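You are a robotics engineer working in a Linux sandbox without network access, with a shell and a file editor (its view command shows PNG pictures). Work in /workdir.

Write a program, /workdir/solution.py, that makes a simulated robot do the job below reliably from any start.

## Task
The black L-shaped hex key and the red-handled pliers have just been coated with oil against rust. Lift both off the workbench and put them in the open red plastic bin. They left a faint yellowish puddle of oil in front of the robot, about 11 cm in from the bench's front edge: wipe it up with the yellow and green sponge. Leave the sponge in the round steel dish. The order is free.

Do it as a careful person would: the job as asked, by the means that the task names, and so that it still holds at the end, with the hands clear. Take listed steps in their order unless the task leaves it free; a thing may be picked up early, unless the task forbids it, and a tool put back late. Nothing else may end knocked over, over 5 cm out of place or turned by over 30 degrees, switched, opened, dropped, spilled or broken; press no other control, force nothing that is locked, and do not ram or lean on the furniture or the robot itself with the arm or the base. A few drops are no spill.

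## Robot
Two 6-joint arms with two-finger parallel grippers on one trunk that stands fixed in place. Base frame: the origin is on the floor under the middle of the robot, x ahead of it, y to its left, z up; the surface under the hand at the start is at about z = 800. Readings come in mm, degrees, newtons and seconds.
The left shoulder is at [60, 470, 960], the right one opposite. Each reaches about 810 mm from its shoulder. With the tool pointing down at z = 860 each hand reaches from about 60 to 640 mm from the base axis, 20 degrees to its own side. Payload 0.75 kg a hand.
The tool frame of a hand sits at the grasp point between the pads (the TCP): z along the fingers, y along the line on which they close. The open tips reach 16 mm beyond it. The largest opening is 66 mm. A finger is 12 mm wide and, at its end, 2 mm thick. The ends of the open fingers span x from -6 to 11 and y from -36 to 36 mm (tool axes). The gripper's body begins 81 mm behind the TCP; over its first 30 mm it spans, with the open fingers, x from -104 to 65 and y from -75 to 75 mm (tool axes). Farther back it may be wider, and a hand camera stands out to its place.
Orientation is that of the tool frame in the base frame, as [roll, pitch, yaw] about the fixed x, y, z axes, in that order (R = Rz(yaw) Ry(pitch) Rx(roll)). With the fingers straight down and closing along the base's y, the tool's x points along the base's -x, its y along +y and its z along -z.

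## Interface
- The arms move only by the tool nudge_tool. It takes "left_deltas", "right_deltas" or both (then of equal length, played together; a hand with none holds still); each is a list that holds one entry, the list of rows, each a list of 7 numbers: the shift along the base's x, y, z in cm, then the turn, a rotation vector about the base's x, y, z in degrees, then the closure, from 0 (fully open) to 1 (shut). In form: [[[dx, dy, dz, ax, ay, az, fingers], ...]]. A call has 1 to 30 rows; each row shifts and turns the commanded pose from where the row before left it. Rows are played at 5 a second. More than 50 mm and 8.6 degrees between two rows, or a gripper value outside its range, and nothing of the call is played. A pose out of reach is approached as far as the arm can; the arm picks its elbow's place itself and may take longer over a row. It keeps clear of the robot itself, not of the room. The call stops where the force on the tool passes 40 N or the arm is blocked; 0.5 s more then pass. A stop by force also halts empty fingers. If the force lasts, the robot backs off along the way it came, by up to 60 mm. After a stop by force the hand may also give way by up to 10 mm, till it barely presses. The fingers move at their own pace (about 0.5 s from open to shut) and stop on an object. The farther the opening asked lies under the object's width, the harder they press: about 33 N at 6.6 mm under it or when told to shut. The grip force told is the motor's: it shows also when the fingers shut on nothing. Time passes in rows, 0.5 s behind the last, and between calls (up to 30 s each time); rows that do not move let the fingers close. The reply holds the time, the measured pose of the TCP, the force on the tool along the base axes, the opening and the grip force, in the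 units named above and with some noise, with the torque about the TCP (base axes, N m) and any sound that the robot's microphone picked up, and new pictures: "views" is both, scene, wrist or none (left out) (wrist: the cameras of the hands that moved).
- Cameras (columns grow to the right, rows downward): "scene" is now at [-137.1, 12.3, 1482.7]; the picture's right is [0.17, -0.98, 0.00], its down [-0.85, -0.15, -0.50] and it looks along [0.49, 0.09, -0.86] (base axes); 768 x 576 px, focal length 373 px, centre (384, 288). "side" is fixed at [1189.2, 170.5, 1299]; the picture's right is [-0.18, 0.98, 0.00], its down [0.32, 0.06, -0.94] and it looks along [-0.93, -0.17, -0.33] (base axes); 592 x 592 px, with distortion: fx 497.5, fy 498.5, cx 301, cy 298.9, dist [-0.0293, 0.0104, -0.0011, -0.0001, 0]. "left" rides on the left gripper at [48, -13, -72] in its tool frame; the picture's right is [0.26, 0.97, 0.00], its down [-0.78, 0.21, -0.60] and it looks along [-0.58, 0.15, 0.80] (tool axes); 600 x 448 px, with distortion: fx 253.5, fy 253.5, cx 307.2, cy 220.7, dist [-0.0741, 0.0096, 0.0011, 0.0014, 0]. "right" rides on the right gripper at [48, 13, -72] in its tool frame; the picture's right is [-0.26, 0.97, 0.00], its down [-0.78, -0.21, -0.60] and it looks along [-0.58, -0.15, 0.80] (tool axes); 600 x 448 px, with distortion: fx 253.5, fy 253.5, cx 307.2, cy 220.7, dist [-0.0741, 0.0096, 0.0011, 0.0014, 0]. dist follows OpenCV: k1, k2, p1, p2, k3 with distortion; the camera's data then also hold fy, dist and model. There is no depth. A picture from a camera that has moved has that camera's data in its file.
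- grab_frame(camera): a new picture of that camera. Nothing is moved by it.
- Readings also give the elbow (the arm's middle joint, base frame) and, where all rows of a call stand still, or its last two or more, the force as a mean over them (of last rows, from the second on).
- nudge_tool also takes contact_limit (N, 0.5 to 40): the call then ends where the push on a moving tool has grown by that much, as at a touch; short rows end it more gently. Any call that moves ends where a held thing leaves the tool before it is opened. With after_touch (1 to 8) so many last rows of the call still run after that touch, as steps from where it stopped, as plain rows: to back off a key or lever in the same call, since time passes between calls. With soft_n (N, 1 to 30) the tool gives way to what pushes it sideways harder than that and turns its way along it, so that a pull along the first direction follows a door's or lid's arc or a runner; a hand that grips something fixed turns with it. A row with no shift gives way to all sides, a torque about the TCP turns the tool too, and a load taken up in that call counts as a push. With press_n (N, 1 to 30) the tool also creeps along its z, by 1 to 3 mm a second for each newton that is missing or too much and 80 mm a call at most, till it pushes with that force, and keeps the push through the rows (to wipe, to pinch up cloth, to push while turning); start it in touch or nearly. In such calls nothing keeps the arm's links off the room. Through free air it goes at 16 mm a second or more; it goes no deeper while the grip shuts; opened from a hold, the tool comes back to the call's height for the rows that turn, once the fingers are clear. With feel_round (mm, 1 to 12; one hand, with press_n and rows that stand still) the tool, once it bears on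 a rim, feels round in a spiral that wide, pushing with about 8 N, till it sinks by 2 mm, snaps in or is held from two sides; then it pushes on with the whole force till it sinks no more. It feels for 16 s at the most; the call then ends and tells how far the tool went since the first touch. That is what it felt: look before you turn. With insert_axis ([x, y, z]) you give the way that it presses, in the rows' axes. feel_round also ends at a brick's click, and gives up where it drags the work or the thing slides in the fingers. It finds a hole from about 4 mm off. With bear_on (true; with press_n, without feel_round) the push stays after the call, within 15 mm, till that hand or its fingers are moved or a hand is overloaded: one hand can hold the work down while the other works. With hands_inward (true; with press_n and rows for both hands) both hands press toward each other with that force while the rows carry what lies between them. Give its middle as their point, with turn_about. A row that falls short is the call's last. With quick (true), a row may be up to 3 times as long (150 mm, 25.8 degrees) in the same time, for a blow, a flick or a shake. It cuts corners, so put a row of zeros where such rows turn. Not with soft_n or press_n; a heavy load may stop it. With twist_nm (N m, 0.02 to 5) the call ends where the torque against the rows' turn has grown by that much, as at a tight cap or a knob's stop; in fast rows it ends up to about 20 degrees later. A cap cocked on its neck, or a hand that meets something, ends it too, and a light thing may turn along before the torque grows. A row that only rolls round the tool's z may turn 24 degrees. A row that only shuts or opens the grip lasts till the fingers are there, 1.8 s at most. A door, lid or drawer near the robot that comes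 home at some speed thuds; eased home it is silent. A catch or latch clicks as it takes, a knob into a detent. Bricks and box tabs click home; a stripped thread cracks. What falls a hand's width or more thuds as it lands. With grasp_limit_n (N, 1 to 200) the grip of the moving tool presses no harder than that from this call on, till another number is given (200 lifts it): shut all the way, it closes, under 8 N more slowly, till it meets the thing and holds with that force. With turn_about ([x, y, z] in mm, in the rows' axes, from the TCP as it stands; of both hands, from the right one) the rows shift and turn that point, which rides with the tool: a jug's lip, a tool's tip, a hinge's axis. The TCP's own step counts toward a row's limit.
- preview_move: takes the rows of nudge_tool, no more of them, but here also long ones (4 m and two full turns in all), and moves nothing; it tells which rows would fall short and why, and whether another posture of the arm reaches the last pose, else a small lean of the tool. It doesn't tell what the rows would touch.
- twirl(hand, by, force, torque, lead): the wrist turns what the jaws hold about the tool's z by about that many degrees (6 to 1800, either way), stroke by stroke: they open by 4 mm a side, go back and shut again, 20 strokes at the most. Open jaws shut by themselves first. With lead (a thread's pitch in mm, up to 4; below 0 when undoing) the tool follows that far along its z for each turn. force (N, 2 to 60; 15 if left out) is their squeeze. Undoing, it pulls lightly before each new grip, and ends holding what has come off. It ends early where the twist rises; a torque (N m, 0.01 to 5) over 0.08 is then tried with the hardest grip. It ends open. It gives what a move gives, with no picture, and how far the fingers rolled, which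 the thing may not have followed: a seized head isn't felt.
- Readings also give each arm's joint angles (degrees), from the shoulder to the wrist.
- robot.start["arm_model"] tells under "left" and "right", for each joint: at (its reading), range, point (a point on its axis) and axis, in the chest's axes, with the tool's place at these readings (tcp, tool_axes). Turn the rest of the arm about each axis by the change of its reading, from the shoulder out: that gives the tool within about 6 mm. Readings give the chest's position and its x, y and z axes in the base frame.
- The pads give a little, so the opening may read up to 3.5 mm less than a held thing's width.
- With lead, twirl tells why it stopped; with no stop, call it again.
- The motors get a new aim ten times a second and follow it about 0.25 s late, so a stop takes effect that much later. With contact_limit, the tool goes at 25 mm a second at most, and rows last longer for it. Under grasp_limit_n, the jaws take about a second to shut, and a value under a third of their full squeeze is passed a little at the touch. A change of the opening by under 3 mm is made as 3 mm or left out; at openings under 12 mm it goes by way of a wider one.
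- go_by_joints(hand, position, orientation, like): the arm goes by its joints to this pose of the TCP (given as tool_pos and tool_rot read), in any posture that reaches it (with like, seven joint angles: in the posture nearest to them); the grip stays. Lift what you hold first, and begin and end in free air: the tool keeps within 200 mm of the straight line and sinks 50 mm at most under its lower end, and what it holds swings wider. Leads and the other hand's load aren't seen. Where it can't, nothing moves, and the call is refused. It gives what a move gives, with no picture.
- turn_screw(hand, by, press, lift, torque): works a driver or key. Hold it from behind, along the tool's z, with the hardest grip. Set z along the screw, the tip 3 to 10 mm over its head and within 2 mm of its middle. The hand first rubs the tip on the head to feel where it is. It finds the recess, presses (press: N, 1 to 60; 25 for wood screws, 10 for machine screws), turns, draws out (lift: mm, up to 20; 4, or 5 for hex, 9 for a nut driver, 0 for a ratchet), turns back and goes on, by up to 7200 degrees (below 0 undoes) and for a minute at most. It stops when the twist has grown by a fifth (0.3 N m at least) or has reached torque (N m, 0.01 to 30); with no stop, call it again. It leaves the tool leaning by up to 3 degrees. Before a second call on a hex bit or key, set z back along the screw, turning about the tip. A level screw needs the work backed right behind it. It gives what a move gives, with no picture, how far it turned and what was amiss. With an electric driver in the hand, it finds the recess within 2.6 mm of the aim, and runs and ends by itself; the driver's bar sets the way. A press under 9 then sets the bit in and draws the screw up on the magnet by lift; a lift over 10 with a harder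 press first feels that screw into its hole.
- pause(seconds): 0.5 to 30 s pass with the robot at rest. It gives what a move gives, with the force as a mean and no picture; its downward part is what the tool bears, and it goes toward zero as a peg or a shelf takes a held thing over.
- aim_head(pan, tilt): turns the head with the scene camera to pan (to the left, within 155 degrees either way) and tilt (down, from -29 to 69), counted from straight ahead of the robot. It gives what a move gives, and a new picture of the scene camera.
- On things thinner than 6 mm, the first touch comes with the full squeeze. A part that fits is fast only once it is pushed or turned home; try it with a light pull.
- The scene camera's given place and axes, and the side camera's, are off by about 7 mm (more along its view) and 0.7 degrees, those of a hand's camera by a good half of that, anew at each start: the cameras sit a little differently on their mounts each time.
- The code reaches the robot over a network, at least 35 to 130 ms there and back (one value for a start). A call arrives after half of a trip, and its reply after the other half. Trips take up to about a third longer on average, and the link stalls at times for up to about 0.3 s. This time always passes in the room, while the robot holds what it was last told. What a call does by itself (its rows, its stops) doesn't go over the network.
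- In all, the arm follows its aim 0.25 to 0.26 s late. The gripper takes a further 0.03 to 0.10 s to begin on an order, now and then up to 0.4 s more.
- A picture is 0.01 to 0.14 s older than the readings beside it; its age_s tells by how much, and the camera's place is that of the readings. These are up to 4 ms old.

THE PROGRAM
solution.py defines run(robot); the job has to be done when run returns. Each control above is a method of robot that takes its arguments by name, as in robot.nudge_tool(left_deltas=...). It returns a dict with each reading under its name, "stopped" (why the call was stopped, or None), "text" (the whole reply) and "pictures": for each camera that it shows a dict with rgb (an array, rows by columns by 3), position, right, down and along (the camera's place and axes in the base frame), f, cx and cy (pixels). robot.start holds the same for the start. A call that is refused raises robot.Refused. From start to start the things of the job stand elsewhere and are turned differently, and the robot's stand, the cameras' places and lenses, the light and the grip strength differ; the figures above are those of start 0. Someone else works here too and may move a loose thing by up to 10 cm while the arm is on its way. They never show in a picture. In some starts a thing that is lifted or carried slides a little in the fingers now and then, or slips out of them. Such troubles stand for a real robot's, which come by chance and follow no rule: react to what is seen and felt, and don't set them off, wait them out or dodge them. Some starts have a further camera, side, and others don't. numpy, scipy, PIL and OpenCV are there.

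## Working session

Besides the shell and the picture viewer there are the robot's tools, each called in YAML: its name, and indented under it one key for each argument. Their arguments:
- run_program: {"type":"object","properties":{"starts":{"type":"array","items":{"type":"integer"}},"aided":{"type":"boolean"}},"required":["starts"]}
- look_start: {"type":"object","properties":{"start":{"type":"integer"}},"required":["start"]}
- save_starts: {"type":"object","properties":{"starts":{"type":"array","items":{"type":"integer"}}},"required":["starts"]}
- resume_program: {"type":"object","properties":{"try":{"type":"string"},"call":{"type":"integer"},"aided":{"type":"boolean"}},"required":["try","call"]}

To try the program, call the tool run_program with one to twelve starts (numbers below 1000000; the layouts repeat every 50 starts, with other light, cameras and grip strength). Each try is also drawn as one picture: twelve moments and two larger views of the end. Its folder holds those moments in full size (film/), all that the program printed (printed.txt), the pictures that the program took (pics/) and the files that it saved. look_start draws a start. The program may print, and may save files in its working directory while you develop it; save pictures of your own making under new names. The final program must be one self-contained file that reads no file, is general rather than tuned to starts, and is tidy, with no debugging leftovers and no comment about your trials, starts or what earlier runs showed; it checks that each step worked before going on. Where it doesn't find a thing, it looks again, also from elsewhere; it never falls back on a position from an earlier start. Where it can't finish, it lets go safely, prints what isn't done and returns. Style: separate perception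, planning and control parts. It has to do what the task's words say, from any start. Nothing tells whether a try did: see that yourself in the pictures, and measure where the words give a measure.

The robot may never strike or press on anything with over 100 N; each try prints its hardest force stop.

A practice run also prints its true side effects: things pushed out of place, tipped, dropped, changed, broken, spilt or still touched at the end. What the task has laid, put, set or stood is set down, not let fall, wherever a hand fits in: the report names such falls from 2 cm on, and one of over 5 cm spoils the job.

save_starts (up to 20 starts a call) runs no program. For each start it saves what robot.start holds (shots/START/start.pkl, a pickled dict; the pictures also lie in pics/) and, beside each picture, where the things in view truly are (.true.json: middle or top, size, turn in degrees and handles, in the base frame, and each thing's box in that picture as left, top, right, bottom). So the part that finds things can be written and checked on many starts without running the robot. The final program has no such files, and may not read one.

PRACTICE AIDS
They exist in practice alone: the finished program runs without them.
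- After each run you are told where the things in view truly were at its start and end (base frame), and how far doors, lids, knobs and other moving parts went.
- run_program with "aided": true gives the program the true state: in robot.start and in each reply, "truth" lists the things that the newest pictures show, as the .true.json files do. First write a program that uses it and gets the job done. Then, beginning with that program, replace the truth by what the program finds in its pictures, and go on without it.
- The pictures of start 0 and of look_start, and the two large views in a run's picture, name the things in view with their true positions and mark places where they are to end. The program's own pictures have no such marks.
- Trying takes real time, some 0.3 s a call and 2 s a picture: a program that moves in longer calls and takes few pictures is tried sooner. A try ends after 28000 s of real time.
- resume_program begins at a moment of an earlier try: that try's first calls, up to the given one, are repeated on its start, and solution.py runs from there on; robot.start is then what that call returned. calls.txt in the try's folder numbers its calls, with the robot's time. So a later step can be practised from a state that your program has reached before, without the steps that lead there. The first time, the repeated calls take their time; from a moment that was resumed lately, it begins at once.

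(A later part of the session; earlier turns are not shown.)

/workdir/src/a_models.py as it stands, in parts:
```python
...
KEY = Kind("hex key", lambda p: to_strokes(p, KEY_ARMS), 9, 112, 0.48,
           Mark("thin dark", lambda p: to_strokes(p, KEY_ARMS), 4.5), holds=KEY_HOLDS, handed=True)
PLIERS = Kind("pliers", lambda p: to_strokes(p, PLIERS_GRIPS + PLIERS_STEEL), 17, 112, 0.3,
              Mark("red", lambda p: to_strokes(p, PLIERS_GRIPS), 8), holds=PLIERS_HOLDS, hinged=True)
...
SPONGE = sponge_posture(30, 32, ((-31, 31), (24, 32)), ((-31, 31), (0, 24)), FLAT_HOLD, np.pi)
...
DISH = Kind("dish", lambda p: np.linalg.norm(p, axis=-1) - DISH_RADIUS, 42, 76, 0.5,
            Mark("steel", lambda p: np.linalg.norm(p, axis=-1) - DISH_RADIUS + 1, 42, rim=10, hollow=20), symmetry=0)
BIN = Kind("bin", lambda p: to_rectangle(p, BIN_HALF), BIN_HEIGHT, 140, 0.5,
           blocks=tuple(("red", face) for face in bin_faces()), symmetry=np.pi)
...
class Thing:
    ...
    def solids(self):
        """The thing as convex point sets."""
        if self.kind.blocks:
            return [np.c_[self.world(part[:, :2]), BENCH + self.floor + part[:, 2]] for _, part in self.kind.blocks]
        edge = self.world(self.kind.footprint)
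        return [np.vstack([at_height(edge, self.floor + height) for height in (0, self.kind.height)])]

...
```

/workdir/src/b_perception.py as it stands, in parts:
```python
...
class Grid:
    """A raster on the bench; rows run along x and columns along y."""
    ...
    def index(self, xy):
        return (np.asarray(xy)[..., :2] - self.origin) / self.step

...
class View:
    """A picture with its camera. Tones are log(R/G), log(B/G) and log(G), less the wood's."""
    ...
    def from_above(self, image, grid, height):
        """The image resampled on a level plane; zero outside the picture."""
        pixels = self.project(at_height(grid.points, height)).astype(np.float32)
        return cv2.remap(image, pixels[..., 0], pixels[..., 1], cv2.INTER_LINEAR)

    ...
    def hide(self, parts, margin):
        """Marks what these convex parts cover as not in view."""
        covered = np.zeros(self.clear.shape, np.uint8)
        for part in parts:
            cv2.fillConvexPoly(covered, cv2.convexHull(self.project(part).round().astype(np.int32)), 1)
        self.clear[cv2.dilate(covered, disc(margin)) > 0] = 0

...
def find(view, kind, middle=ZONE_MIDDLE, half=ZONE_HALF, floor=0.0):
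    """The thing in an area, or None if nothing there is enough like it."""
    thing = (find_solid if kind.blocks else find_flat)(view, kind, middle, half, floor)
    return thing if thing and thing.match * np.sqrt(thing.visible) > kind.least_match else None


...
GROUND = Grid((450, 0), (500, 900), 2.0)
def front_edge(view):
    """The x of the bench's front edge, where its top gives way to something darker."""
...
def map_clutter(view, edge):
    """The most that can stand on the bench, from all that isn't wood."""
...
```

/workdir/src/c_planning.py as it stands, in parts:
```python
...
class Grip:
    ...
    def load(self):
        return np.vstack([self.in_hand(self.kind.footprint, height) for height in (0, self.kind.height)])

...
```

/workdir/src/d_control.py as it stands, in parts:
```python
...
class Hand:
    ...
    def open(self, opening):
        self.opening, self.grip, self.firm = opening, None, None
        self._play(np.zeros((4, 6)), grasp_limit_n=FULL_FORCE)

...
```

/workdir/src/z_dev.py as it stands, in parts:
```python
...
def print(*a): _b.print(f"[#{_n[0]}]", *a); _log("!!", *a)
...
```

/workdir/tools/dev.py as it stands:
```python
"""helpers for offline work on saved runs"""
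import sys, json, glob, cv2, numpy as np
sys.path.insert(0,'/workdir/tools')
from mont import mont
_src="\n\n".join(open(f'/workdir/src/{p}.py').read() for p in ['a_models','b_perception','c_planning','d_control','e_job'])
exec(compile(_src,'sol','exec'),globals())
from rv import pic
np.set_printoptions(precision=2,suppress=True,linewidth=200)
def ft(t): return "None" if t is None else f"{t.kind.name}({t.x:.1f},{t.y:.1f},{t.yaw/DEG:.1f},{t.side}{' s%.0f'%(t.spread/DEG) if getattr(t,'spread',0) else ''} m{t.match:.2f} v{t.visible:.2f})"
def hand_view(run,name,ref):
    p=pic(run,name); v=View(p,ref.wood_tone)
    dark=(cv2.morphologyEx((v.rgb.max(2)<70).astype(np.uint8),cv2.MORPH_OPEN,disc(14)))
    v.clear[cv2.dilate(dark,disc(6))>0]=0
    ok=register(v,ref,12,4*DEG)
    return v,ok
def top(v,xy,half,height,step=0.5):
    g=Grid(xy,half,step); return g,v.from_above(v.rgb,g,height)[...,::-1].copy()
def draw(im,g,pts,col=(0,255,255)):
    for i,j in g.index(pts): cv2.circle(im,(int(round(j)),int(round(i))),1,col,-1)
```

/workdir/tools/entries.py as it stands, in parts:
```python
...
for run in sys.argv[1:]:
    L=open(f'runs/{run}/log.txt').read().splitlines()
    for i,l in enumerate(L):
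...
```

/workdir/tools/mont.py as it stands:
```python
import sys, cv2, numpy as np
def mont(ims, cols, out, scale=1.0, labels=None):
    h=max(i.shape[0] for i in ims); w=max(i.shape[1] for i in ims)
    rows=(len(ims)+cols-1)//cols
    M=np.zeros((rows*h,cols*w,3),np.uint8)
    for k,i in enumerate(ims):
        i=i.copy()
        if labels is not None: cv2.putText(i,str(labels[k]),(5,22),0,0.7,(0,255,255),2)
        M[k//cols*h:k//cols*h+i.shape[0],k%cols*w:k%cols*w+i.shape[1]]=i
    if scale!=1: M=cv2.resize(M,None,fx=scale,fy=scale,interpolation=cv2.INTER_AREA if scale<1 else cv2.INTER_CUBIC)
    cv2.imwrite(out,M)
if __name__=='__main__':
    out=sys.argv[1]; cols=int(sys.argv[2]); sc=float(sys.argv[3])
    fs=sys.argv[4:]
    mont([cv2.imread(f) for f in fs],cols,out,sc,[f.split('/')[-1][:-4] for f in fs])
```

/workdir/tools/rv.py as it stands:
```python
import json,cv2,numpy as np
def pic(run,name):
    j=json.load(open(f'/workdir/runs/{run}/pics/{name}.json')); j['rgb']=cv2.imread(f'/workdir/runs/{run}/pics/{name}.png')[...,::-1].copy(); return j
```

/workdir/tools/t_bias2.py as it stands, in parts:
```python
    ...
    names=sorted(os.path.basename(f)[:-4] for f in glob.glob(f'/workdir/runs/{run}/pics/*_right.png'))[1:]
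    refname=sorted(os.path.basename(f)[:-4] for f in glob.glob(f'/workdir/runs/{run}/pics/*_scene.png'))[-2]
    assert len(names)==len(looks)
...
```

View /workdir/view/m.png

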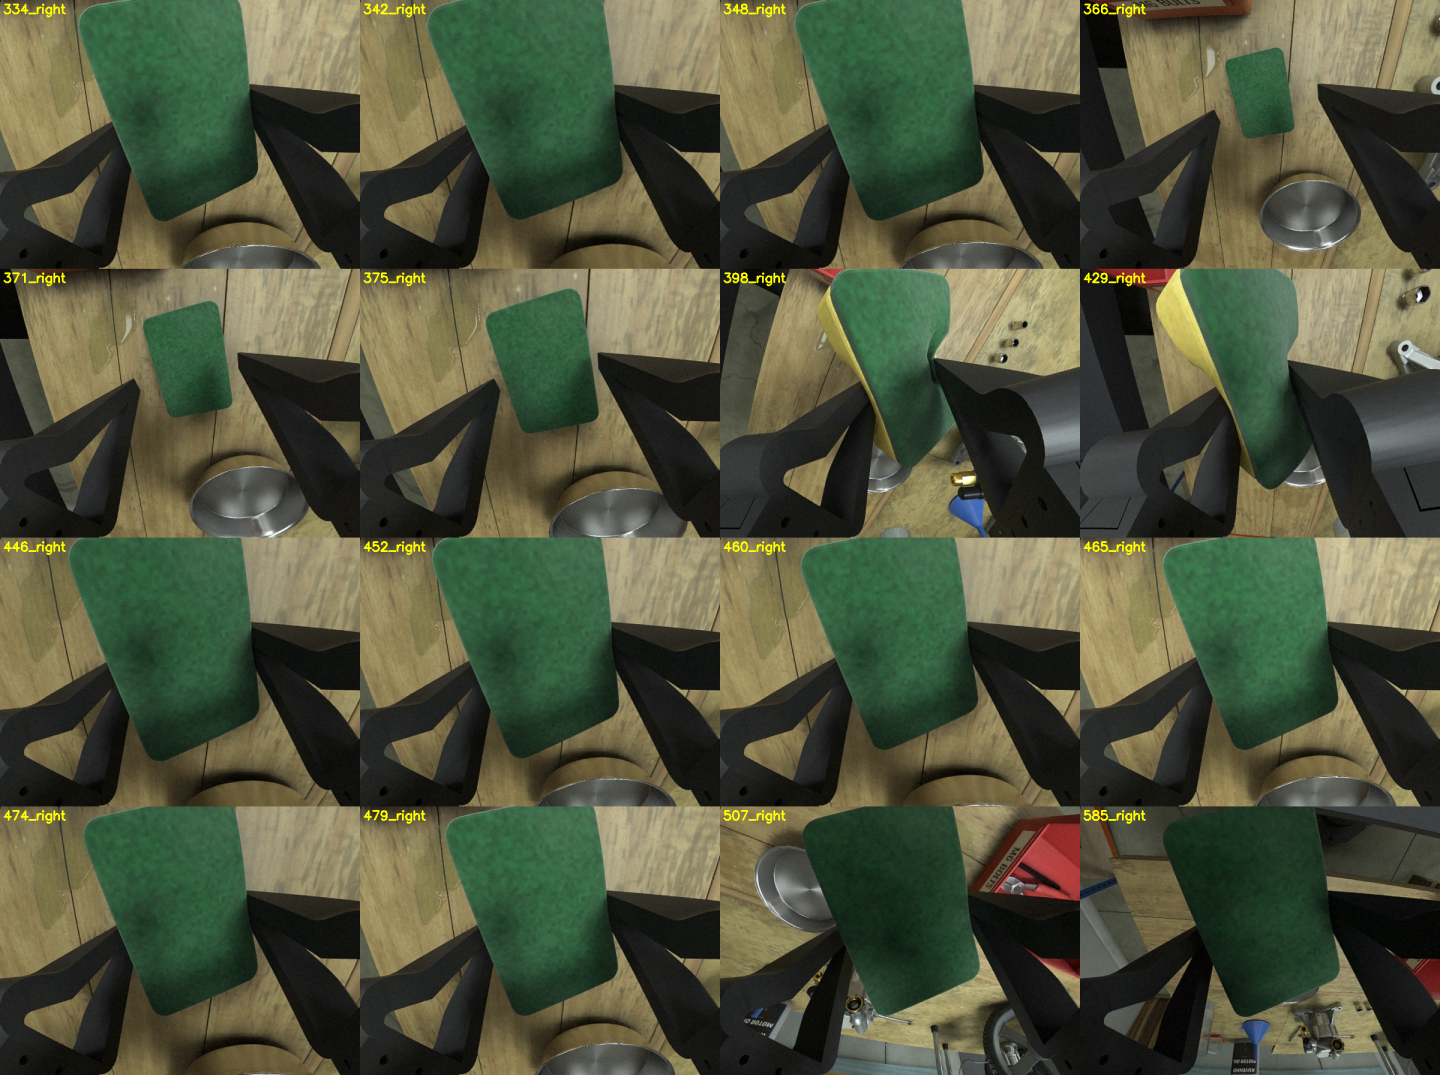

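```bash
cd /workdir; python3 tools/mont.py view/m.png 4 0.55 $(for n in 233 254 311 332 381 402 455 478; do echo runs/018_start25/held$n.png; done) $(ls runs/018_start10/held*.png | tail -4); awk '/WIPE/{f=1} f' runs/018_start25/log.txt | grep -v "track \(bin\|dish\)" | sed 's/ offs .*//' | cut -c1-170 | sed -n '25,125p' | grep -v "^    #.*rows \[.*\]  ->\|^      goal"; grep -A1 press_n runs/018_start25/log.txt runs/018_start10/log.txt -h | cut -c1-170
```

```text
    #241 t338 right 23 rows [-0.9 -0.8  0. ] {'press_n': 3, 'insert_axis': [0, 0, -1]} -> w 41.6 g 4.3 F [-12.2, -26.1, 9.2]  
    #242 t344 right 28 rows [-52.3  17.4  -0. ] {'press_n': 3, 'insert_axis': [0, 0, -1]} -> w 35.7 g 7.6 F [-8.4, -25.0, 8.1]  
!! Looking again: the sponge slid in the fingers.
PUT right sponge cost 0.2 [400. -40. 809.] [435.    7.7  -2.1]
  survey #253 moved=False 
    #254 t358 right 1 rows [0. 0. 0.] {'views': 'wrist'} -> w 36.0 g 8.4 F [13.6, 17.6, -2.2]  
  look right ok=False shift [10.   3.2 -1.4] twist [-3.6  0.7 -1.1] pose [398.2 -36.  869.6] [74.6  8.5  0.6]
  survey #259 moved=False 
  RELEASE sponge z 809.5 load low 800 high 833
    #262 t367 right 4 rows [0. 0. 0.] {'grasp_limit_n': 200.0} -> w 65.8 g 0.0 F [-5.2, -5.6, 2.6]  
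    #263 t368 right 1 rows [0. 0. 0.] {'views': 'wrist'} -> w 65.8 g 0.1 F [-5.5, -5.5, 2.9]  
  look right ok=False shift [10.   3.2 -1.4] twist [-3.6  0.7 -1.1] pose [398.8 -39.9 806.4] [75.1  7.5 -1.8]
  sponge area 67375
    #268 t372 right 1 rows [0. 0. 0.] {'views': 'wrist'} -> w 65.8 g 0.0 F [7.9, 9.2, -7.2]  
  look right ok=False shift [10.   3.2 -1.4] twist [-3.6  0.7 -1.1] pose [399.2 -39.4 831. ] [75.1  7.7 -1.9]
  sponge area 46796
TAKE right sponge at (0, 0) turn 180 lean -8 roll 0 open 66 cost 1.4 [399.7 -38.6 809. ] [75.2  7.7 -2. ]
  track sponge0(399.7,-38.6,-104.8,1 m1.00 v1.00) -> sponge0(399.7,-38.6,-104.8,1 m1.00 v1.00)
  survey #274 moved=False 
    #275 t382 right 1 rows [0. 0. 0.] {'views': 'wrist'} -> w 65.8 g 0.0 F [15.0, 18.2, 0.5]  
  look right ok=True shift [ 7.9  2.  -1.5] twist [-3.5 -0.  -0.6] pose [397.9 -39.3 913.9] [75.8  8.3 -3. ]
  track sponge0(399.7,-38.6,-104.8,1 m1.00 v1.00) -> sponge0(394.8,-25.9,-105.6,1 m0.39 v1.00)
!! Looking again: the sponge lies elsewhere.
TAKE right sponge at (0, 0) turn 180 lean -16 roll 0 open 66 cost 1.4 [394.8 -25.9 809. ] [74.4 15.4 -4.3]
  track sponge0(394.8,-25.9,-105.6,1 m0.39 v1.00) -> sponge0(394.8,-25.9,-105.6,1 m0.39 v1.00)
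  survey #277 moved=False 
    #278 t388 right 1 rows [0. 0. 0.] {'views': 'wrist'} -> w 65.8 g 0.1 F [13.1, 16.4, -0.4]  
  look right ok=True shift [4.8 7.3 5.1] twist [-3.9  1.6 -1.1] pose [390.1 -19.7 915.5] [73.6 14.9 -3.1]
  track sponge0(394.8,-25.9,-105.6,1 m0.39 v1.00) -> sponge0(396.0,0.8,-106.3,1 m0.38 v1.00)
!! Looking again: the sponge lies elsewhere.
TAKE right sponge at (0, 0) turn 180 lean -16 roll 0 open 66 cost 1.4 [396.    0.8 809. ] [73.7 15.4 -4.5]
  track sponge0(396.0,0.8,-106.3,1 m0.38 v1.00) -> sponge0(351.6,7.3,-107.5,1 m0.81 v1.00)
  survey #280 moved=True bin(482.2,313.4,323.4,1 m0.97 v0.61) sponge0(351.6,7.3,-107.5,1 m0.81 v1.00) dish(571.1,-286.4,-2.0,1 m0.69 v1.00)
!! Looking again: something on the bench has moved.
TAKE right sponge at (0, 0) turn 180 lean -16 roll 0 open 66 cost 1.4 [351.6   7.3 809. ] [72.5 15.3 -4.8]
  track sponge0(351.6,7.3,-107.5,1 m0.81 v1.00) -> sponge0(347.7,4.7,-107.6,1 m0.66 v0.62)
  survey #282 moved=False 
    #283 t398 right 1 rows [0. 0. 0.] {'views': 'wrist'} -> w 65.8 g 0.2 F [12.8, 16.2, -0.9]  
  look right ok=True shift [ 7.6  2.7 -3.4] twist [-3.3  0.1 -0.2] pose [356.8   3.  884. ] [73.6 14.8 -5.5]
  track sponge0(351.6,7.3,-107.5,1 m0.81 v1.00) -> sponge0(346.2,4.5,-108.8,1 m0.96 v0.88)
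    #285 t400 right 1 rows [0. 0. 0.] {'views': 'wrist'} -> w 65.8 g 0.1 F [6.8, 9.8, -4.6]  
  look right ok=True shift [ 7.   2.6 -3.2] twist [-3.3  0.2 -0.1] pose [346.1   4.5 877.2] [71.1 15.  -5.3]
    #241 t338 right 23 rows [-0.9 -0.8  0. ] {'press_n': 3, 'insert_axis': [0, 0, -1]} -> w 41.6 g 4.3 F [-12.2, -26.1, 9.2]  
      goal [425.5  11.1 807. ] [30.   4.  -6.9] err [ 16.2 -11.8  -4.4] [-0.5 -0.2 -1.2]
    #242 t344 right 28 rows [-52.3  17.4  -0. ] {'press_n': 3, 'insert_axis': [0, 0, -1]} -> w 35.7 g 7.6 F [-8.4, -25.0, 8.1]  
    #243 t346 right 6 rows [0. 0. 0.]  -> w 35.7 g 7.7 F [-8.1, -19.1, 6.9]  
--
    #319 t442 right 25 rows [-0.3 -0.3  0. ] {'press_n': 3, 'insert_axis': [0, 0, -1]} -> w 50.4 g 4.7 F [-8.3, -19.6, 6.4]  
      goal [402.6  22.  808.2] [ 45.   11.3 -11.3] err [ 8.7 -7.  -4.6] [-0.6  0.  -0.8]
    #320 t447 right 27 rows [-30.3 -14.8   0. ] {'press_n': 3, 'insert_axis': [0, 0, -1]} -> w 37.4 g 5.0 F [-4.5, -20.5, 7.1]  
    #321 t449 right 6 rows [0. 0. 0.]  -> w 37.8 g 7.0 F [-4.5, -18.0, 7.8]  
--
    #390 t534 right 25 rows [ 0.7  0.4 -0. ] {'press_n': 3, 'insert_axis': [0, 0, -1]} -> w 41.3 g 6.2 F [-8.9, -20.5, 6.2]  
    #391 t536 right 6 rows [0. 0. 0.]  -> w 41.3 g 6.9 F [-6.4, -17.0, 7.0]  
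--
    #465 t622 right 25 rows [ 0.2 -0.8  0. ] {'press_n': 3, 'insert_axis': [0, 0, -1]} -> w 47.2 g 5.1 F [-8.5, -19.5, 6.6]  
      goal [402.6  22.  808.3] [ 45.   11.3 -11.3] err [ 9.2 -9.5 -2.4] [-0.5 -0.7 -0.4]
    #466 t628 right 27 rows [-30.9 -12.5  -0. ] {'press_n': 3, 'insert_axis': [0, 0, -1]} -> w 38.8 g 7.5 F [-6.9, -18.5, 6.6]  
    #467 t630 right 6 rows [0. 0. 0.]  -> w 38.8 g 7.7 F [-5.7, -16.7, 7.0]  
--
    #239 t309 right 9 rows [-0.3  0.2 -0. ] {'press_n': 3, 'insert_axis': [0, 0, -1]} -> w 49.0 g 5.8 F [-16.4, -22.3, 8.0]  
      goal [491.9 -46.4 807. ] [-15.   -4.1 -15.5] err [ 5.5 -6.3 -3.8] [-0.7 -0.2 -0.4]
    #240 t313 right 15 rows [-26.2  19.8   0. ] {'press_n': 3, 'insert_axis': [0, 0, -1]} -> w 41.9 g 6.3 F [-15.0, -23.9, 7.3]  
      goal [471.1 -32.9 803.2] [-15.   -4.1 -15.5] err [ 0.7 -0.7 -2.3] [-0.3 -0.4  0.1]
    #241 t316 right 14 rows [-25.5  -0.7  -0. ] {'press_n': 3, 'insert_axis': [0, 0, -1]} -> w 40.0 g 8.2 F [-11.7, -20.8, 6.8]  
    #242 t318 right 6 rows [0. 0. 0.]  -> w 40.0 g 7.1 F [-11.9, -20.4, 7.0]  
--
    #315 t398 right 9 rows [-0.7 -0.2  0. ] {'press_n': 3, 'insert_axis': [0, 0, -1]} -> w 48.6 g 4.8 F [-16.7, -23.2, 8.9]  
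      goal [491.9 -46.4 807.8] [-15.   -4.1 -15.5] err [ 5.7 -6.8 -8.4] [-0.4 -0.4 -0.3]
    #316 t402 right 15 rows [-26.4  20.2   0. ] {'press_n': 3, 'insert_axis': [0, 0, -1]} -> w 45.1 g 6.0 F [-10.7, -15.9, 8.7]  
      goal [471.1 -32.9 799.4] [-15.   -4.1 -15.5] err [ 0.4  0.4 -2.4] [-0.5 -0.2 -0.2]
    #317 t406 right 14 rows [-25.2  -1.7   0. ] {'press_n': 3, 'insert_axis': [0, 0, -1]} -> w 42.9 g 6.7 F [-14.3, -23.4, 8.0]  
      goal [446.3 -34.2 797. ] [-15.   -4.1 -15.5] err [-1.1  0.1 -0.3] [0.3 0.1 0.2]
    #318 t409 right 13 rows [ 1.  -0.1 -0. ] {'press_n': 3, 'insert_axis': [0, 0, -1]} -> w 40.0 g 7.0 F [-13.7, -21.7, 5.5]  
      goal [446.3 -34.2 796.7] [-15.   -4.1 -15.5] err [-0.7 -0.8  0. ] [ 0.   0.  -0.2]
    #319 t413 right 14 rows [25.6  2.1  0. ] {'press_n': 3, 'insert_axis': [0, 0, -1]} -> w 39.0 g 6.3 F [-16.8, -25.3, 6.7]  
      goal [471.1 -32.9 796.7] [-15.   -4.1 -15.5] err [0.5 1.1 0.2] [-0.2 -0.4  0.3]
    #320 t416 right 10 rows [ 20.3 -14.8  -0. ] {'press_n': 3, 'insert_axis': [0, 0, -1]} -> w 39.0 g 8.5 F [-17.6, -23.3, 8.5]  
      goal [491.9 -46.4 796.9] [-15.   -4.1 -15.5] err [-0.4 -1.2 -0.1] [ 0.2  0.3 -0.3]
    #321 t418 right 9 rows [0.5 1.2 0. ] {'press_n': 3, 'insert_axis': [0, 0, -1]} -> w 39.0 g 6.1 F [-18.2, -24.7, 7.8]  
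      goal [491.9 -46.4 796.8] [-15.   -4.1 -15.5] err [-0.2  0.1 -0. ] [0.1 0.2 0.2]
    #322 t421 right 14 rows [-20.7  13.5  -0. ] {'press_n': 3, 'insert_axis': [0, 0, -1]} -> w 39.0 g 5.8 F [-16.0, -23.1, 5.6]  
      goal [471.1 -32.9 796.8] [-15.   -4.1 -15.5] err [ 1.1 -1.2  0.2] [-0.4 -0.4  0.1]
    #323 t425 right 14 rows [-26.   -0.2   0. ] {'press_n': 3, 'insert_axis': [0, 0, -1]} -> w 38.4 g 6.7 F [-13.8, -23.0, 6.7]  
    #324 t427 right 6 rows [0. 0. 0.]  -> w 38.7 g 6.7 F [-12.3, -20.8, 6.3]  
```

View /workdir/view/m.png

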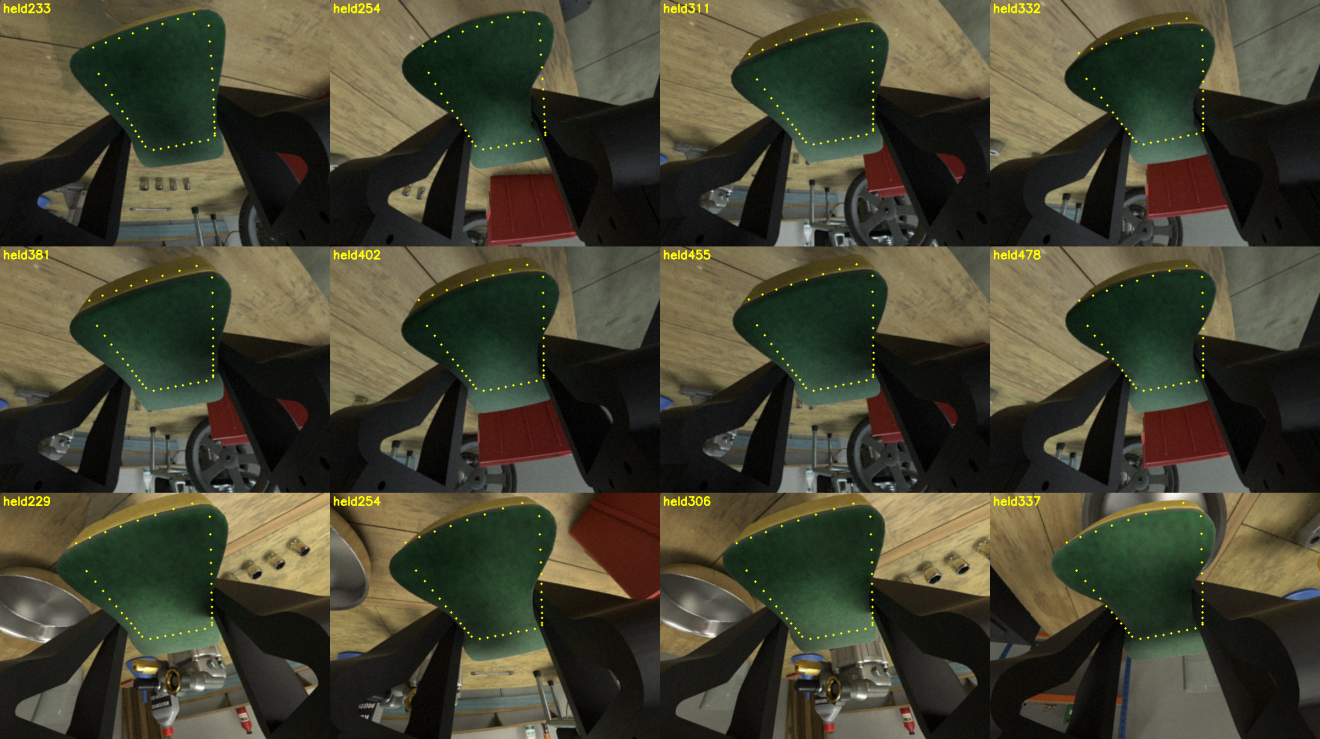

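```bash
cd /workdir; f() { awk -v a="#$2 " -v b="#$3 " 'index($0,"    "a){f=1} index($0,"    "b){f=0} f' runs/$1/log.txt | grep -v "track \(bin\|dish\|sponge\)" | sed 's/ offs .*//' | cut -c1-210; }; f 018_start2 84 96; echo ......; f 018_start2 208 240; echo; f 018_start12 86 96; echo; f 018_start25 133 142
```

```text
    #84 t134 right 4 rows [0. 0. 0.] {'grasp_limit_n': 200.0} -> w 49.7 g 26.2 F [-2.9, -2.6, 4.7]  
    #85 t135 right 4 rows [0. 0. 0.] {'grasp_limit_n': 200.0} -> w 49.7 g 26.1 F [-2.0, -1.5, 5.0]  
    #86 t136 right 2 rows [ 0.  0. 12.]  -> w 49.7 g 26.6 F [0.8, 1.1, -3.0]  
      goal [429.3 -82.5 811.4] [86.6  8.  -0.6] err [ -1.7  -3.1 -12.1] [ 0.2 -0.9  0.6]
    #87 t137 right 2 rows [ 1.6  2.9 12. ]  -> w 49.7 g 26.1 F [-3.3, -3.6, -8.7]  
      goal [429.3 -82.5 811.3] [86.6  8.  -0.6] err [ -3.7  -5.1 -11.6] [ 0.2 -1.4  1.2]
    #88 t138 right 2 rows [ 3.4  4.7 12.1]  -> w 49.7 g 25.9 F [-1.7, -0.4, -9.2]  
      goal [429.3 -82.5 811.7] [86.6  8.  -0.6] err [-1.5 -0.9 -5.1] [ 0.2 -0.4  0.8]
    #89 t139 right 2 rows [ 1.3  0.8 12. ]  -> w 49.7 g 25.8 F [-1.1, -1.5, -10.2]  
      goal [429.3 -82.5 818.7] [86.6  8.  -0.6] err [ 1.8  0.6 -0.9] [-0.2 -0.  -0.2]
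PUT right pliers cost 18.5 [307.   13.9 800.7] [105.    7.7   2.1]
    #90 t141 right 2 rows [ 0.  0. 12.]  -> w 49.7 g 26.2 F [0.3, -0.5, -10.6]  
      goal [431.2 -81.9 829.8] [86.4  8.  -0.8] err [0.3 0.3 0.3] [-0.  0.  0.]
    #91 t142 right 2 rows [-0.3 -0.3 12. ]  -> w 49.7 g 26.5 F [-1.1, -1.8, -10.9]  
      goal [431.2 -81.9 842.1] [86.4  8.  -0.8] err [ 0.6  0.8 -0.1] [0. 0. 0.]
    #92 t143 right 2 rows [-0.6 -0.8 12. ]  -> w 49.7 g 26.2 F [-1.2, -0.8, -12.0]  
      goal [431.2 -81.9 854. ] [86.4  8.  -0.8] err [0.5 1.1 0.3] [0.1 0.  0. ]
    #93 t145 right 2 rows [-0.5 -1.1 12. ]  -> w 0.0 g 20.8 F [-3.1, -3.8, -0.8] STOP stopped in row 2 (right hand): the held thing left the tool; the commanded pose is now the measured one 
    #94 t146 right 6 rows [0. 0. 0.]  -> w 0.0 g 20.4 F [-2.8, -4.3, -1.6] STOP stopped in row 1 (right hand): the held thing left the tool; the commanded pose is now the measured one 
!! Looking again: the pliers slipped out of the fingers.
SEARCH pliers
    #95 t148 right 6 rows [  0.    0.  112.6]  -> w 0.0 g 20.5 F [-1.5, -2.2, -8.5]  
      goal [432.8 -79.6 986. ] [86.5  8.6 -1.3] err [  1.1   2.1 -15.8] [ 0.3 -1.1  1.1]
......
    #208 t320 left 13 rows [ 51.6 286.3 -28.8]  -> w 50.6 g 25.4 F [14.1, -7.0, 4.1]  
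      goal [ 352.   275.5 1035.9] [-108.4   -9.5    3.2] err [-1.  -0.   9.6] [ 0.1 -1.6  1. ]
  survey #209 moved=False 
    #210 t322 left 1 rows [0. 0. 0.] {'views': 'wrist'} -> w 50.6 g 26.2 F [12.9, -6.8, 2.5]  
  look left ok=True shift [10.  -5.4 -3.3] twist [ 0.8 -3.3  2.4] pose [ 351.   277.7 1046.1] [-106.9   -9.2    3.6]
    #211 t323 left 2 rows [  0.8  -2.  -15. ]  -> w 50.6 g 25.8 F [11.9, -6.7, 3.9]  
      goal [ 352.   275.5 1031.1] [-108.4   -9.5    3.2] err [0.  1.  2.6] [ 0.  -0.2  0. ]
    #212 t324 left 2 rows [ -0.1  -1.  -15. ]  -> w 50.6 g 26.0 F [10.8, -5.9, 4.6]  
      goal [ 352.   275.5 1018.7] [-108.4   -9.5    3.2] err [-0.3  1.2  1.9] [ 0.1 -0.2 -0.1]
    #213 t325 left 2 rows [  0.3  -1.2 -15. ]  -> w 50.6 g 26.3 F [6.0, -1.6, 3.6]  
      goal [ 352.   275.5 1005.6] [-108.4   -9.5    3.2] err [-0.7 -0.2  3.8] [-0.1 -0.3 -0.5]
    #214 t326 left 2 rows [  0.8   0.1 -15. ]  -> w 50.6 g 25.8 F [2.3, -0.7, 3.9]  
      goal [352.  275.5 994.3] [-108.4   -9.5    3.2] err [-1.5 -0.2  2.3] [ 0.1 -0.1 -0.5]
    #215 t327 left 2 rows [  1.6   0.2 -15. ]  -> w 50.6 g 26.3 F [2.0, -1.8, 4.7]  
      goal [352.  275.5 981.7] [-108.4   -9.5    3.2] err [-0.3 -0.5 -0.8] [-0.3  0.2 -0.1]
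    #216 t328 left 2 rows [  0.3   0.6 -15. ]  -> w 50.6 g 25.4 F [2.1, -1.3, 5.0]  
      goal [352.  275.5 965.9] [-108.4   -9.5    3.2] err [0.8 0.5 0.9] [ 0.2  0.  -0. ]
    #217 t329 left 2 rows [ -0.8  -0.4 -15. ]  -> w 50.6 g 26.4 F [2.9, -1.1, 5.1]  
      goal [352.  275.5 951.8] [-108.4   -9.5    3.2] err [0.2 0.8 0.1] [ 0.4  0.  -0.1]
    #218 t330 left 2 rows [ -0.2  -0.7 -15. ]  -> w 50.6 g 26.2 F [2.0, -1.5, 5.0]  
      goal [352.  275.5 936.9] [-108.4   -9.5    3.2] err [ 0.5  1.  -0.3] [-0.1  0.1 -0.2]
    #219 t331 left 2 rows [ -0.5  -0.9 -15. ]  -> w 50.6 g 26.1 F [2.9, -0.6, 4.1]  
      goal [352.  275.5 921.6] [-108.4   -9.5    3.2] err [-0.3 -0.9 -0.2] [-0.5  0.   0.2]
    #220 t332 left 2 rows [  0.2   0.9 -15. ]  -> w 50.6 g 25.9 F [2.1, -0.8, 4.0]  
      goal [352.  275.5 906.4] [-108.4   -9.5    3.2] err [-1.  -0.6  0.8] [-0.  -0.1 -0.1]
    #221 t333 left 2 rows [  1.    0.6 -15. ]  -> w 50.6 g 25.9 F [1.3, -1.6, 5.0]  
      goal [352.  275.5 892.2] [-108.4   -9.5    3.2] err [-0.2 -1.   0.1] [-0.2 -0.1 -0. ]
    #222 t334 left 2 rows [  0.2   1.  -15. ]  -> w 50.6 g 25.9 F [1.7, -1.9, 5.1]  
      goal [352.  275.5 877.3] [-108.4   -9.5    3.2] err [-0.5  0.4  0.5] [ 0.1 -0.2  0.2]
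    #223 t335 left 2 rows [  0.4  -0.4 -12.9]  -> w 50.6 g 25.8 F [3.6, -1.4, 4.4]  
      goal [352.  275.5 864.8] [-108.4   -9.5    3.2] err [ 1.   0.6 -1.3] [ 0.2 -0.   0.2]
  survey #224 moved=False 
    #225 t338 left 2 rows [ -1.1  -0.5 -15. ]  -> w 50.6 g 26.0 F [2.6, -0.8, 4.2]  
      goal [352.  275.5 848.6] [-108.4   -9.5    3.2] err [0.4 0.8 0.4] [ 0.2 -0.1 -0.1]
    #226 t339 left 2 rows [ -0.4  -0.8 -15. ]  -> w 50.6 g 26.1 F [3.9, 2.0, 12.7]  
      goal [352.  275.5 834. ] [-108.4   -9.5    3.2] err [ 1.1 -0.2  3.3] [ 0.1  0.  -0.4]
    #227 t340 left 2 rows [ -1.    0.2 -12.4]  -> w 50.6 g 25.8 F [0.6, 0.5, 3.8] STOP stopped in row 2 (left hand): the force on the tool passed its limit at 42 N (the readings are from after the  
    #228 t342 left 6 rows [0. 0. 0.]  -> w 50.6 g 26.6 F [1.1, 0.6, 2.3]  
      goal [352.  275.5 824.8] [-108.4   -9.5    3.2] err [ 1.6 -0.3 12.9] [ 0.3 -0.2 -0.7]
!! Looking again: the left arm was stopped: stopped in row 2 (left hand): the force on the tool passed its limit at 42 N (the readings are from after the stop); the commanded pose is now the measured one.
PUT left pliers cost 12.2 [352.  275.5 837.8] [251.6  -9.5   3.2]
    #229 t343 left 2 rows [ 0.  0. 12.]  -> w 50.6 g 25.8 F [-1.5, 1.4, -12.0]  
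      goal [353.7 275.2 849.7] [-108.1   -9.7    2.4] err [ -4.5   2.8 -10.6] [-0.1  0.7  1.2]
    #230 t344 left 2 rows [ 4.2 -2.6 12. ]  -> w 50.6 g 25.6 F [-1.2, 0.4, -12.4]  
      goal [353.7 275.2 851.2] [-108.1   -9.7    2.4] err [-0.6  0.3 -0.6] [-0.   0.1  0.4]
    #231 t345 left 2 rows [ 0.5 -0.3 12. ]  -> w 50.6 g 25.6 F [-0.8, 1.1, -11.4]  
      goal [353.7 275.2 862.6] [-108.1   -9.7    2.4] err [ 1.6 -0.6 -0.3] [ 0.2 -0.1 -0.4]
    #232 t347 left 8 rows [ -1.5   0.6 140.4]  -> w 50.6 g 26.5 F [1.0, -0.2, -10.4]  
      goal [ 353.7  275.2 1002.6] [-108.1   -9.7    2.4] err [ 5.1 -2.6 -1.3] [-0.1  0.   0. ]
    #233 t348 left 1 rows [ -6.6   2.9 -14.7]  -> w 50.6 g 25.7 F [13.6, -8.3, 2.4]  
      goal [352.  275.5 986.6] [-108.4   -9.5    3.2] err [2.4 0.1 5.9] [-0.2  0.2 -0.1]
  survey #234 moved=False 
    #235 t350 left 1 rows [0. 0. 0.] {'views': 'wrist'} -> w 50.6 g 25.7 F [13.1, -6.3, 2.2]  
  look left ok=True shift [10.3 -5.7 -1.7] twist [ 1.  -3.1  2.3] pose [353.8 275.3 993.2] [-108.7   -9.1    3.3]
    #236 t351 left 2 rows [ -1.8   0.3 -15. ]  -> w 50.6 g 26.2 F [14.0, -5.9, 1.3]  
      goal [352.  275.5 978.2] [-108.4   -9.5    3.2] err [0.2 0.2 2.1] [ 0.2  0.1 -0.3]
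    #237 t352 left 2 rows [ -0.2  -0.2 -15. ]  -> w 50.6 g 26.3 F [6.6, -3.8, 3.3]  
      goal [352.  275.5 965.3] [-108.4   -9.5    3.2] err [-1.2 -1.   4.4] [-0.4 -0.6 -0.7]
    #238 t353 left 2 rows [  1.4   0.8 -15. ]  -> w 50.6 g 26.2 F [1.9, -1.3, 5.6]  
      goal [352.  275.5 954.7] [-108.4   -9.5    3.2] err [-0.6 -0.4  5.2] [-0.1 -0.4 -0.4]
    #239 t354 left 2 rows [  0.7   0.3 -15. ]  -> w 50.6 g 26.3 F [2.0, -1.1, 5.1]  
      goal [352.  275.5 944.9] [-108.4   -9.5    3.2] err [-0.5  0.5  0.1] [ 0. -0. -0.]

    #86 t122 right 2 rows [ 0.  0. 12.]  -> w 50.3 g 33.4 F [-0.5, -0.6, -1.3]  
      goal [405.2 -83.4 813.2] [ 7.9 -0.2  0.1] err [ -2.9  -3.  -11.5] [ 0.1 -0.9  0.7]
    #87 t122 right 2 rows [ 2.7  2.8 12.1]  -> w 50.3 g 33.2 F [-7.4, -7.8, -6.8]  
      goal [405.2 -83.4 813.7] [ 7.9 -0.2  0.1] err [-2.7 -2.6 -9.7] [ 0.1 -1.   0.9]
    #88 t124 right 2 rows [ 2.4  2.3 12.1]  -> w 50.3 g 32.5 F [10.0, 10.4, -8.7]  
      goal [405.2 -83.4 816. ] [ 7.9 -0.2  0.1] err [-1.4 -1.4 -8.7] [ 0.1 -0.7  0.6]
    #89 t124 right 2 rows [ 1.2  1.2 12.1]  -> w 50.3 g 32.2 F [5.1, 5.4, -10.4]  
      goal [405.2 -83.4 819.3] [ 7.9 -0.2  0.1] err [-0.1  0.4 -0.8] [-0.3 -0.2  0.2]
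PUT right pliers cost 20.3 [319.1 -59.1 800. ] [315.   0.   0.]
    #90 t126 right 2 rows [ 0.  0. 12.]  -> w 50.3 g 32.8 F [-0.5, 0.0, -12.0]  
      goal [405.1 -83.  830.4] [ 7.6 -0.4  0.2] err [-0.1 -0.2 -1.1] [-0.  -0.   0.1]
    #91 t127 right 2 rows [ 0.1  0.2 12. ]  -> w 50.3 g 33.1 F [-0.8, -0.9, -11.5]  
      goal [405.1 -83.  841.3] [ 7.6 -0.4  0.2] err [ 0.9  0.6 -0.2] [0.1 0.1 0. ]
    #92 t128 right 2 rows [-0.9 -0.6 12. ]  -> w 50.3 g 33.0 F [-0.9, 0.6, -11.2]  
      goal [405.1 -83.  853.1] [ 7.6 -0.4  0.2] err [ 0.6  0.4 -0.4] [ 0.1 -0.   0.1]
    #93 t129 right 2 rows [-0.6 -0.4 12. ]  -> w 51.7 g 0.0 F [-0.6, -0.5, -8.1]  
    #94 t130 right 6 rows [0. 0. 0.]  -> w 0.0 g 23.8 F [-1.0, 0.2, -1.1] STOP stopped in row 1 (right hand): the held thing left the tool; the commanded pose is now the measured one 
!! Looking again: the pliers slipped out of the fingers.
SEARCH pliers
    #95 t132 right 6 rows [  0.    0.  115.3]  -> w 0.0 g 23.0 F [-15.1, -14.6, -7.8]  
      goal [407.1 -81.5 986. ] [ 7.7 -0.  -0.3] err [ 1.8  1.9 -3. ] [ 0.1 -0.2  0.2]

    #133 t190 left 4 rows [0. 0. 0.] {'grasp_limit_n': 200.0} -> w 50.8 g 32.7 F [1.2, -1.6, 8.1]  
    #134 t191 left 4 rows [0. 0. 0.] {'grasp_limit_n': 200.0} -> w 50.8 g 33.2 F [1.3, -2.9, 8.0]  
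    #135 t192 left 2 rows [ 0.  0. 12.]  -> w 50.8 g 32.9 F [-0.8, 0.2, -2.1]  
      goal [375.4  26.2 814.1] [-90.  -24.4   0.2] err [ -0.7   2.  -11.8] [-0.2  0.6  0.2]
    #136 t193 left 2 rows [ 0.7 -1.8 12. ]  -> w 50.8 g 32.4 F [5.3, -6.3, -7.6]  
      goal [375.4  26.2 814.3] [-90.  -24.4   0.2] err [ -2.2   4.4 -11.7] [0.2 1.3 0.9]
    #137 t194 left 2 rows [ 2. -4. 12.]  -> w 50.8 g 32.6 F [2.1, -3.1, -9.1]  
      goal [375.4  26.2 814.6] [-90.  -24.4   0.2] err [-2.   3.3 -7.7] [0.4 1.1 0.7]
    #138 t195 left 2 rows [ 1.8 -3.  12. ]  -> w 50.8 g 32.3 F [0.7, -0.3, -9.2]  
      goal [375.4  26.2 818.9] [-90.  -24.4   0.2] err [-0.3  0.2 -1.2] [0.1 0.  0.2]
PUT left pliers cost 12.8 [491.8 306.3 837.2] [323.4   0.    0. ]
    #139 t196 left 2 rows [ 0.  0. 12.]  -> w 50.8 g 33.4 F [-1.6, 0.8, -11.7]  
      goal [375.2  26.4 829.7] [-89.9 -24.4   0.4] err [ 1.1 -1.2 -0.2] [-0.  -0.2 -0.3]
    #140 t198 left 2 rows [-1.   1.1 12. ]  -> w 0.0 g 25.7 F [0.6, 0.6, -0.1] STOP stopped in row 2 (left hand): the held thing left the tool; the commanded pose is now the measured one 
    #141 t200 left 6 rows [0. 0. 0.]  -> w 0.0 g 26.0 F [-2.7, 3.8, -1.4]  
!! Looking again: the pliers slipped out of the fingers.
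SEARCH pliers
```

```bash
cd /workdir; grep -h -B4 "STOP.*passed" runs/018_start2/log.txt | cut -c1-170 | tail -22; cat > tools/sinkstat.py <<'E'
import sys,re,glob,numpy as np
rows=[]
for f in sys.argv[1:]:
    L=open(f).read().splitlines(); prev=None
    for i,l in enumerate(L[:-1]):
        m=re.match(r"    #(\d+) t\d+ (\w+) (\d) rows \[(.*?)\]  -> w (\S+) g \S+ F \[(.*?)\]",l)
        g=re.match(r"      goal \[(.*?)\] \[.*?\] err \[(.*?)\]",L[i+1])
        if m and g:
            d=np.array(m[4].split(),float); F=np.array(m[6].split(','),float); goal=np.array(g[1].split(),float); e=np.array(g[2].split(),float)
            if -15.5<d[2]<-3 and int(m[3])<=2 and np.hypot(*d[:2])<6:
                r=np.hypot(goal[0]-60,goal[1]-(470 if m[2]=='left' else -470))
                rows.append((goal[2]+e[2],-d[2],-d[2]-e[2],F[2],r,np.nan if prev is None else F[2]-prev))
                prev=F[2] if -d[2]-e[2]>0.7*-d[2] else None
                continue
        if l.startswith('    #'): prev=None
R=np.array(rows); air=R[R[:,0]>875]
print(len(R),len(air))
for lo,hi in ((250,400),(400,500),(500,600),(600,700)):
    a=air[(air[:,4]>lo)&(air[:,4]<=hi)]
    print(lo,len(a),np.percentile(a[:,3],[5,50,95,99,100]),'rise',np.nanpercentile(a[:,5],[50,95,99,100]))
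E
python3 tools/sinkstat.py runs/018_*/log.txt runs/010_*/log.txt
```

```text
    #225 t338 left 2 rows [ -1.1  -0.5 -15. ]  -> w 50.6 g 26.0 F [2.6, -0.8, 4.2]  
      goal [352.  275.5 848.6] [-108.4   -9.5    3.2] err [0.4 0.8 0.4] [ 0.2 -0.1 -0.1]
    #226 t339 left 2 rows [ -0.4  -0.8 -15. ]  -> w 50.6 g 26.1 F [3.9, 2.0, 12.7]  
      goal [352.  275.5 834. ] [-108.4   -9.5    3.2] err [ 1.1 -0.2  3.3] [ 0.1  0.  -0.4]
    #227 t340 left 2 rows [ -1.    0.2 -12.4]  -> w 50.6 g 25.8 F [0.6, 0.5, 3.8] STOP stopped in row 2 (left hand): the force on the tool passed its limit at 42 N (the r
--
    #349 t534 right 24 rows [-23.   13.9   0. ] {'press_n': 3, 'insert_axis': [0, 0, -1]} -> w 24.8 g 6.1 F [11.3, 15.6, 8.7]  
      goal [ 352.6 -203.   802. ] [-30.   -4.   -6.9] err [ 0.4 -0.8 -0.9] [-0.  -0.1 -0.1]
    #350 t540 right 24 rows [-24.   14.3  -0. ] {'press_n': 3, 'insert_axis': [0, 0, -1]} -> w 23.7 g 6.9 F [9.6, 16.7, 8.6]  
      goal [ 329.  -189.4  801.1] [-30.   -4.   -6.9] err [-0.2  0.4 -1.6] [-0.1  0.   0.1]
    #351 t541 right 23 rows [ 0.2 -0.4  0. ] {'press_n': 3, 'insert_axis': [0, 0, -1]} -> w 21.4 g 8.6 F [8.2, 13.2, 2.6] STOP stopped in row 6 (right hand): the force on
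    #352 t543 right 6 rows [0. 0. 0.]  -> w 21.6 g 8.8 F [6.0, 7.9, 1.0]  
      goal [ 329.  -189.4  799.5] [-30.   -4.   -6.9] err [14.4 18.5  1.5] [ 0. -2.  1.]
    #353 t549 right 24 rows [-14.7 -19.1   0. ] {'press_n': 3, 'insert_axis': [0, 0, -1]} -> w 21.9 g 6.0 F [10.4, 18.7, 8.8]  
      goal [ 329.  -189.4  801. ] [-30.   -4.   -6.9] err [ 3.9  9.1 -1.2] [ 0.   1.7 -1.1]
    #354 t550 right 25 rows [ 20.  -22.3  -0. ] {'press_n': 3, 'insert_axis': [0, 0, -1]} -> w 20.9 g 8.6 F [7.7, 11.4, 4.1] STOP stopped in row 6 (right hand): the force
    #355 t552 right 6 rows [0. 0. 0.]  -> w 21.4 g 8.8 F [0.1, 2.2, 2.6]  
      goal [ 352.6 -203.   799.8] [-30.   -4.   -6.9] err [-1.5  8.   0.5] [ 0.3 -1.4  1.5]
    #356 t558 right 23 rows [ 1.1 -8.5  0. ] {'press_n': 3, 'insert_axis': [0, 0, -1]} -> w 21.4 g 6.8 F [11.1, 16.3, 8.2]  
      goal [ 352.6 -203.   800.3] [-30.   -4.   -6.9] err [ 4.   9.9 -0.4] [ 0.1  1.7 -1.2]
    #357 t560 right 25 rows [ 19.9 -23.   -0. ] {'press_n': 3, 'insert_axis': [0, 0, -1]} -> w 21.2 g 8.1 F [11.3, 12.0, 3.3] STOP stopped in row 7 (right hand): the forc
1764 687
250 145 [ 3.12   5.7    7.28   7.924 12.9  ] rise [0.2   1.94  3.168 7.4  ]
400 166 [0.075 5.    6.6   7.235 7.5  ] rise [-0.2    4.68   5.894  8.7  ]
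500 282 [-4.175  5.2    7.2    7.619  7.9  ] rise [ 0.3    7.79  13.848 15.6  ]
600 93 [-7.04   2.8    6.94   7.416  7.6  ] rise [ 0.35  12.115 13.123 13.3  ]
```

```bash
cd /workdir; cat > tools/t_clutter.py <<'E'
import sys; sys.path.insert(0,'tools')
from dev import *
import glob,re
ims=[]
for run in sys.argv[1:]:
    L=open(f'runs/{run}/log.txt').read()
    names=sorted(glob.glob(f'runs/{run}/pics/*_scene.png'))
    v=View(pic(run,names[3].split('/')[-1][:-4]))
    things=[find(v,k) for k in (BIN,SPONGE,DISH,PLIERS,KEY)]
    for t in things:
        if t: v.hide(t.solids(),3)
    e=front_edge(v); c=map_clutter(v,e)
    g=Grid((600,0),(250,450),1.0)
    im=v.from_above(v.rgb,g,0)[...,::-1].copy()
    cc=cv2.remap(c,*GROUND.index(g.points)[...,::-1].astype(np.float32).transpose(2,0,1),cv2.INTER_NEAREST)
    col=cv2.applyColorMap(np.clip(cc,0,255).astype(np.uint8),cv2.COLORMAP_JET); col[cc==0]=im[cc==0]//2
    for x in range(400,851,50):
        for a in (im,col): cv2.line(a,(0,x-350),(15,x-350),(255,255,255))
    out=np.hstack([im[::-1,::-1],col[::-1,::-1]]).copy()
    for x in range(400,851,50): cv2.putText(out,str(x),(905,850-x+4),0,0.4,(255,255,255))
    ims.append(out)
cv2.imwrite('view/m.png',np.vstack(ims))
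E
python3 tools/t_clutter.py 018_start12 018_start24; python3 - <<'E'
import json,glob
for s in (12,24):
  T={}
  for f in glob.glob(f'/workdir/shots/{s}/pics/*.true.json'):
    for t in json.load(open(f))['things']: T[t['name']]=t
  for n,t in T.items():
    if 'pump' in n: print(s,{k:v for k,v in t.items() if k!='box'})
E
```

```text
12 {'name': 'new pump inlet nut', 'centre': [611.0, -107.0, 937.0], 'handles': [[611.0, -107.0, 937.0]], 'moves': 'turns', 'axis': [0.94, 0.34, 0.0], 'pivot': [612.0, -107.0, 937.0], 'now': -0.0, 'shut_open': [0.0, 360.0]}
24 {'name': 'new pump inlet nut', 'centre': [661.0, -157.0, 937.0], 'handles': [[661.0, -157.0, 937.0]], 'moves': 'turns', 'axis': [0.94, 0.34, 0.0], 'pivot': [662.0, -157.0, 937.0], 'now': -0.0, 'shut_open': [0.0, 360.0]}
```

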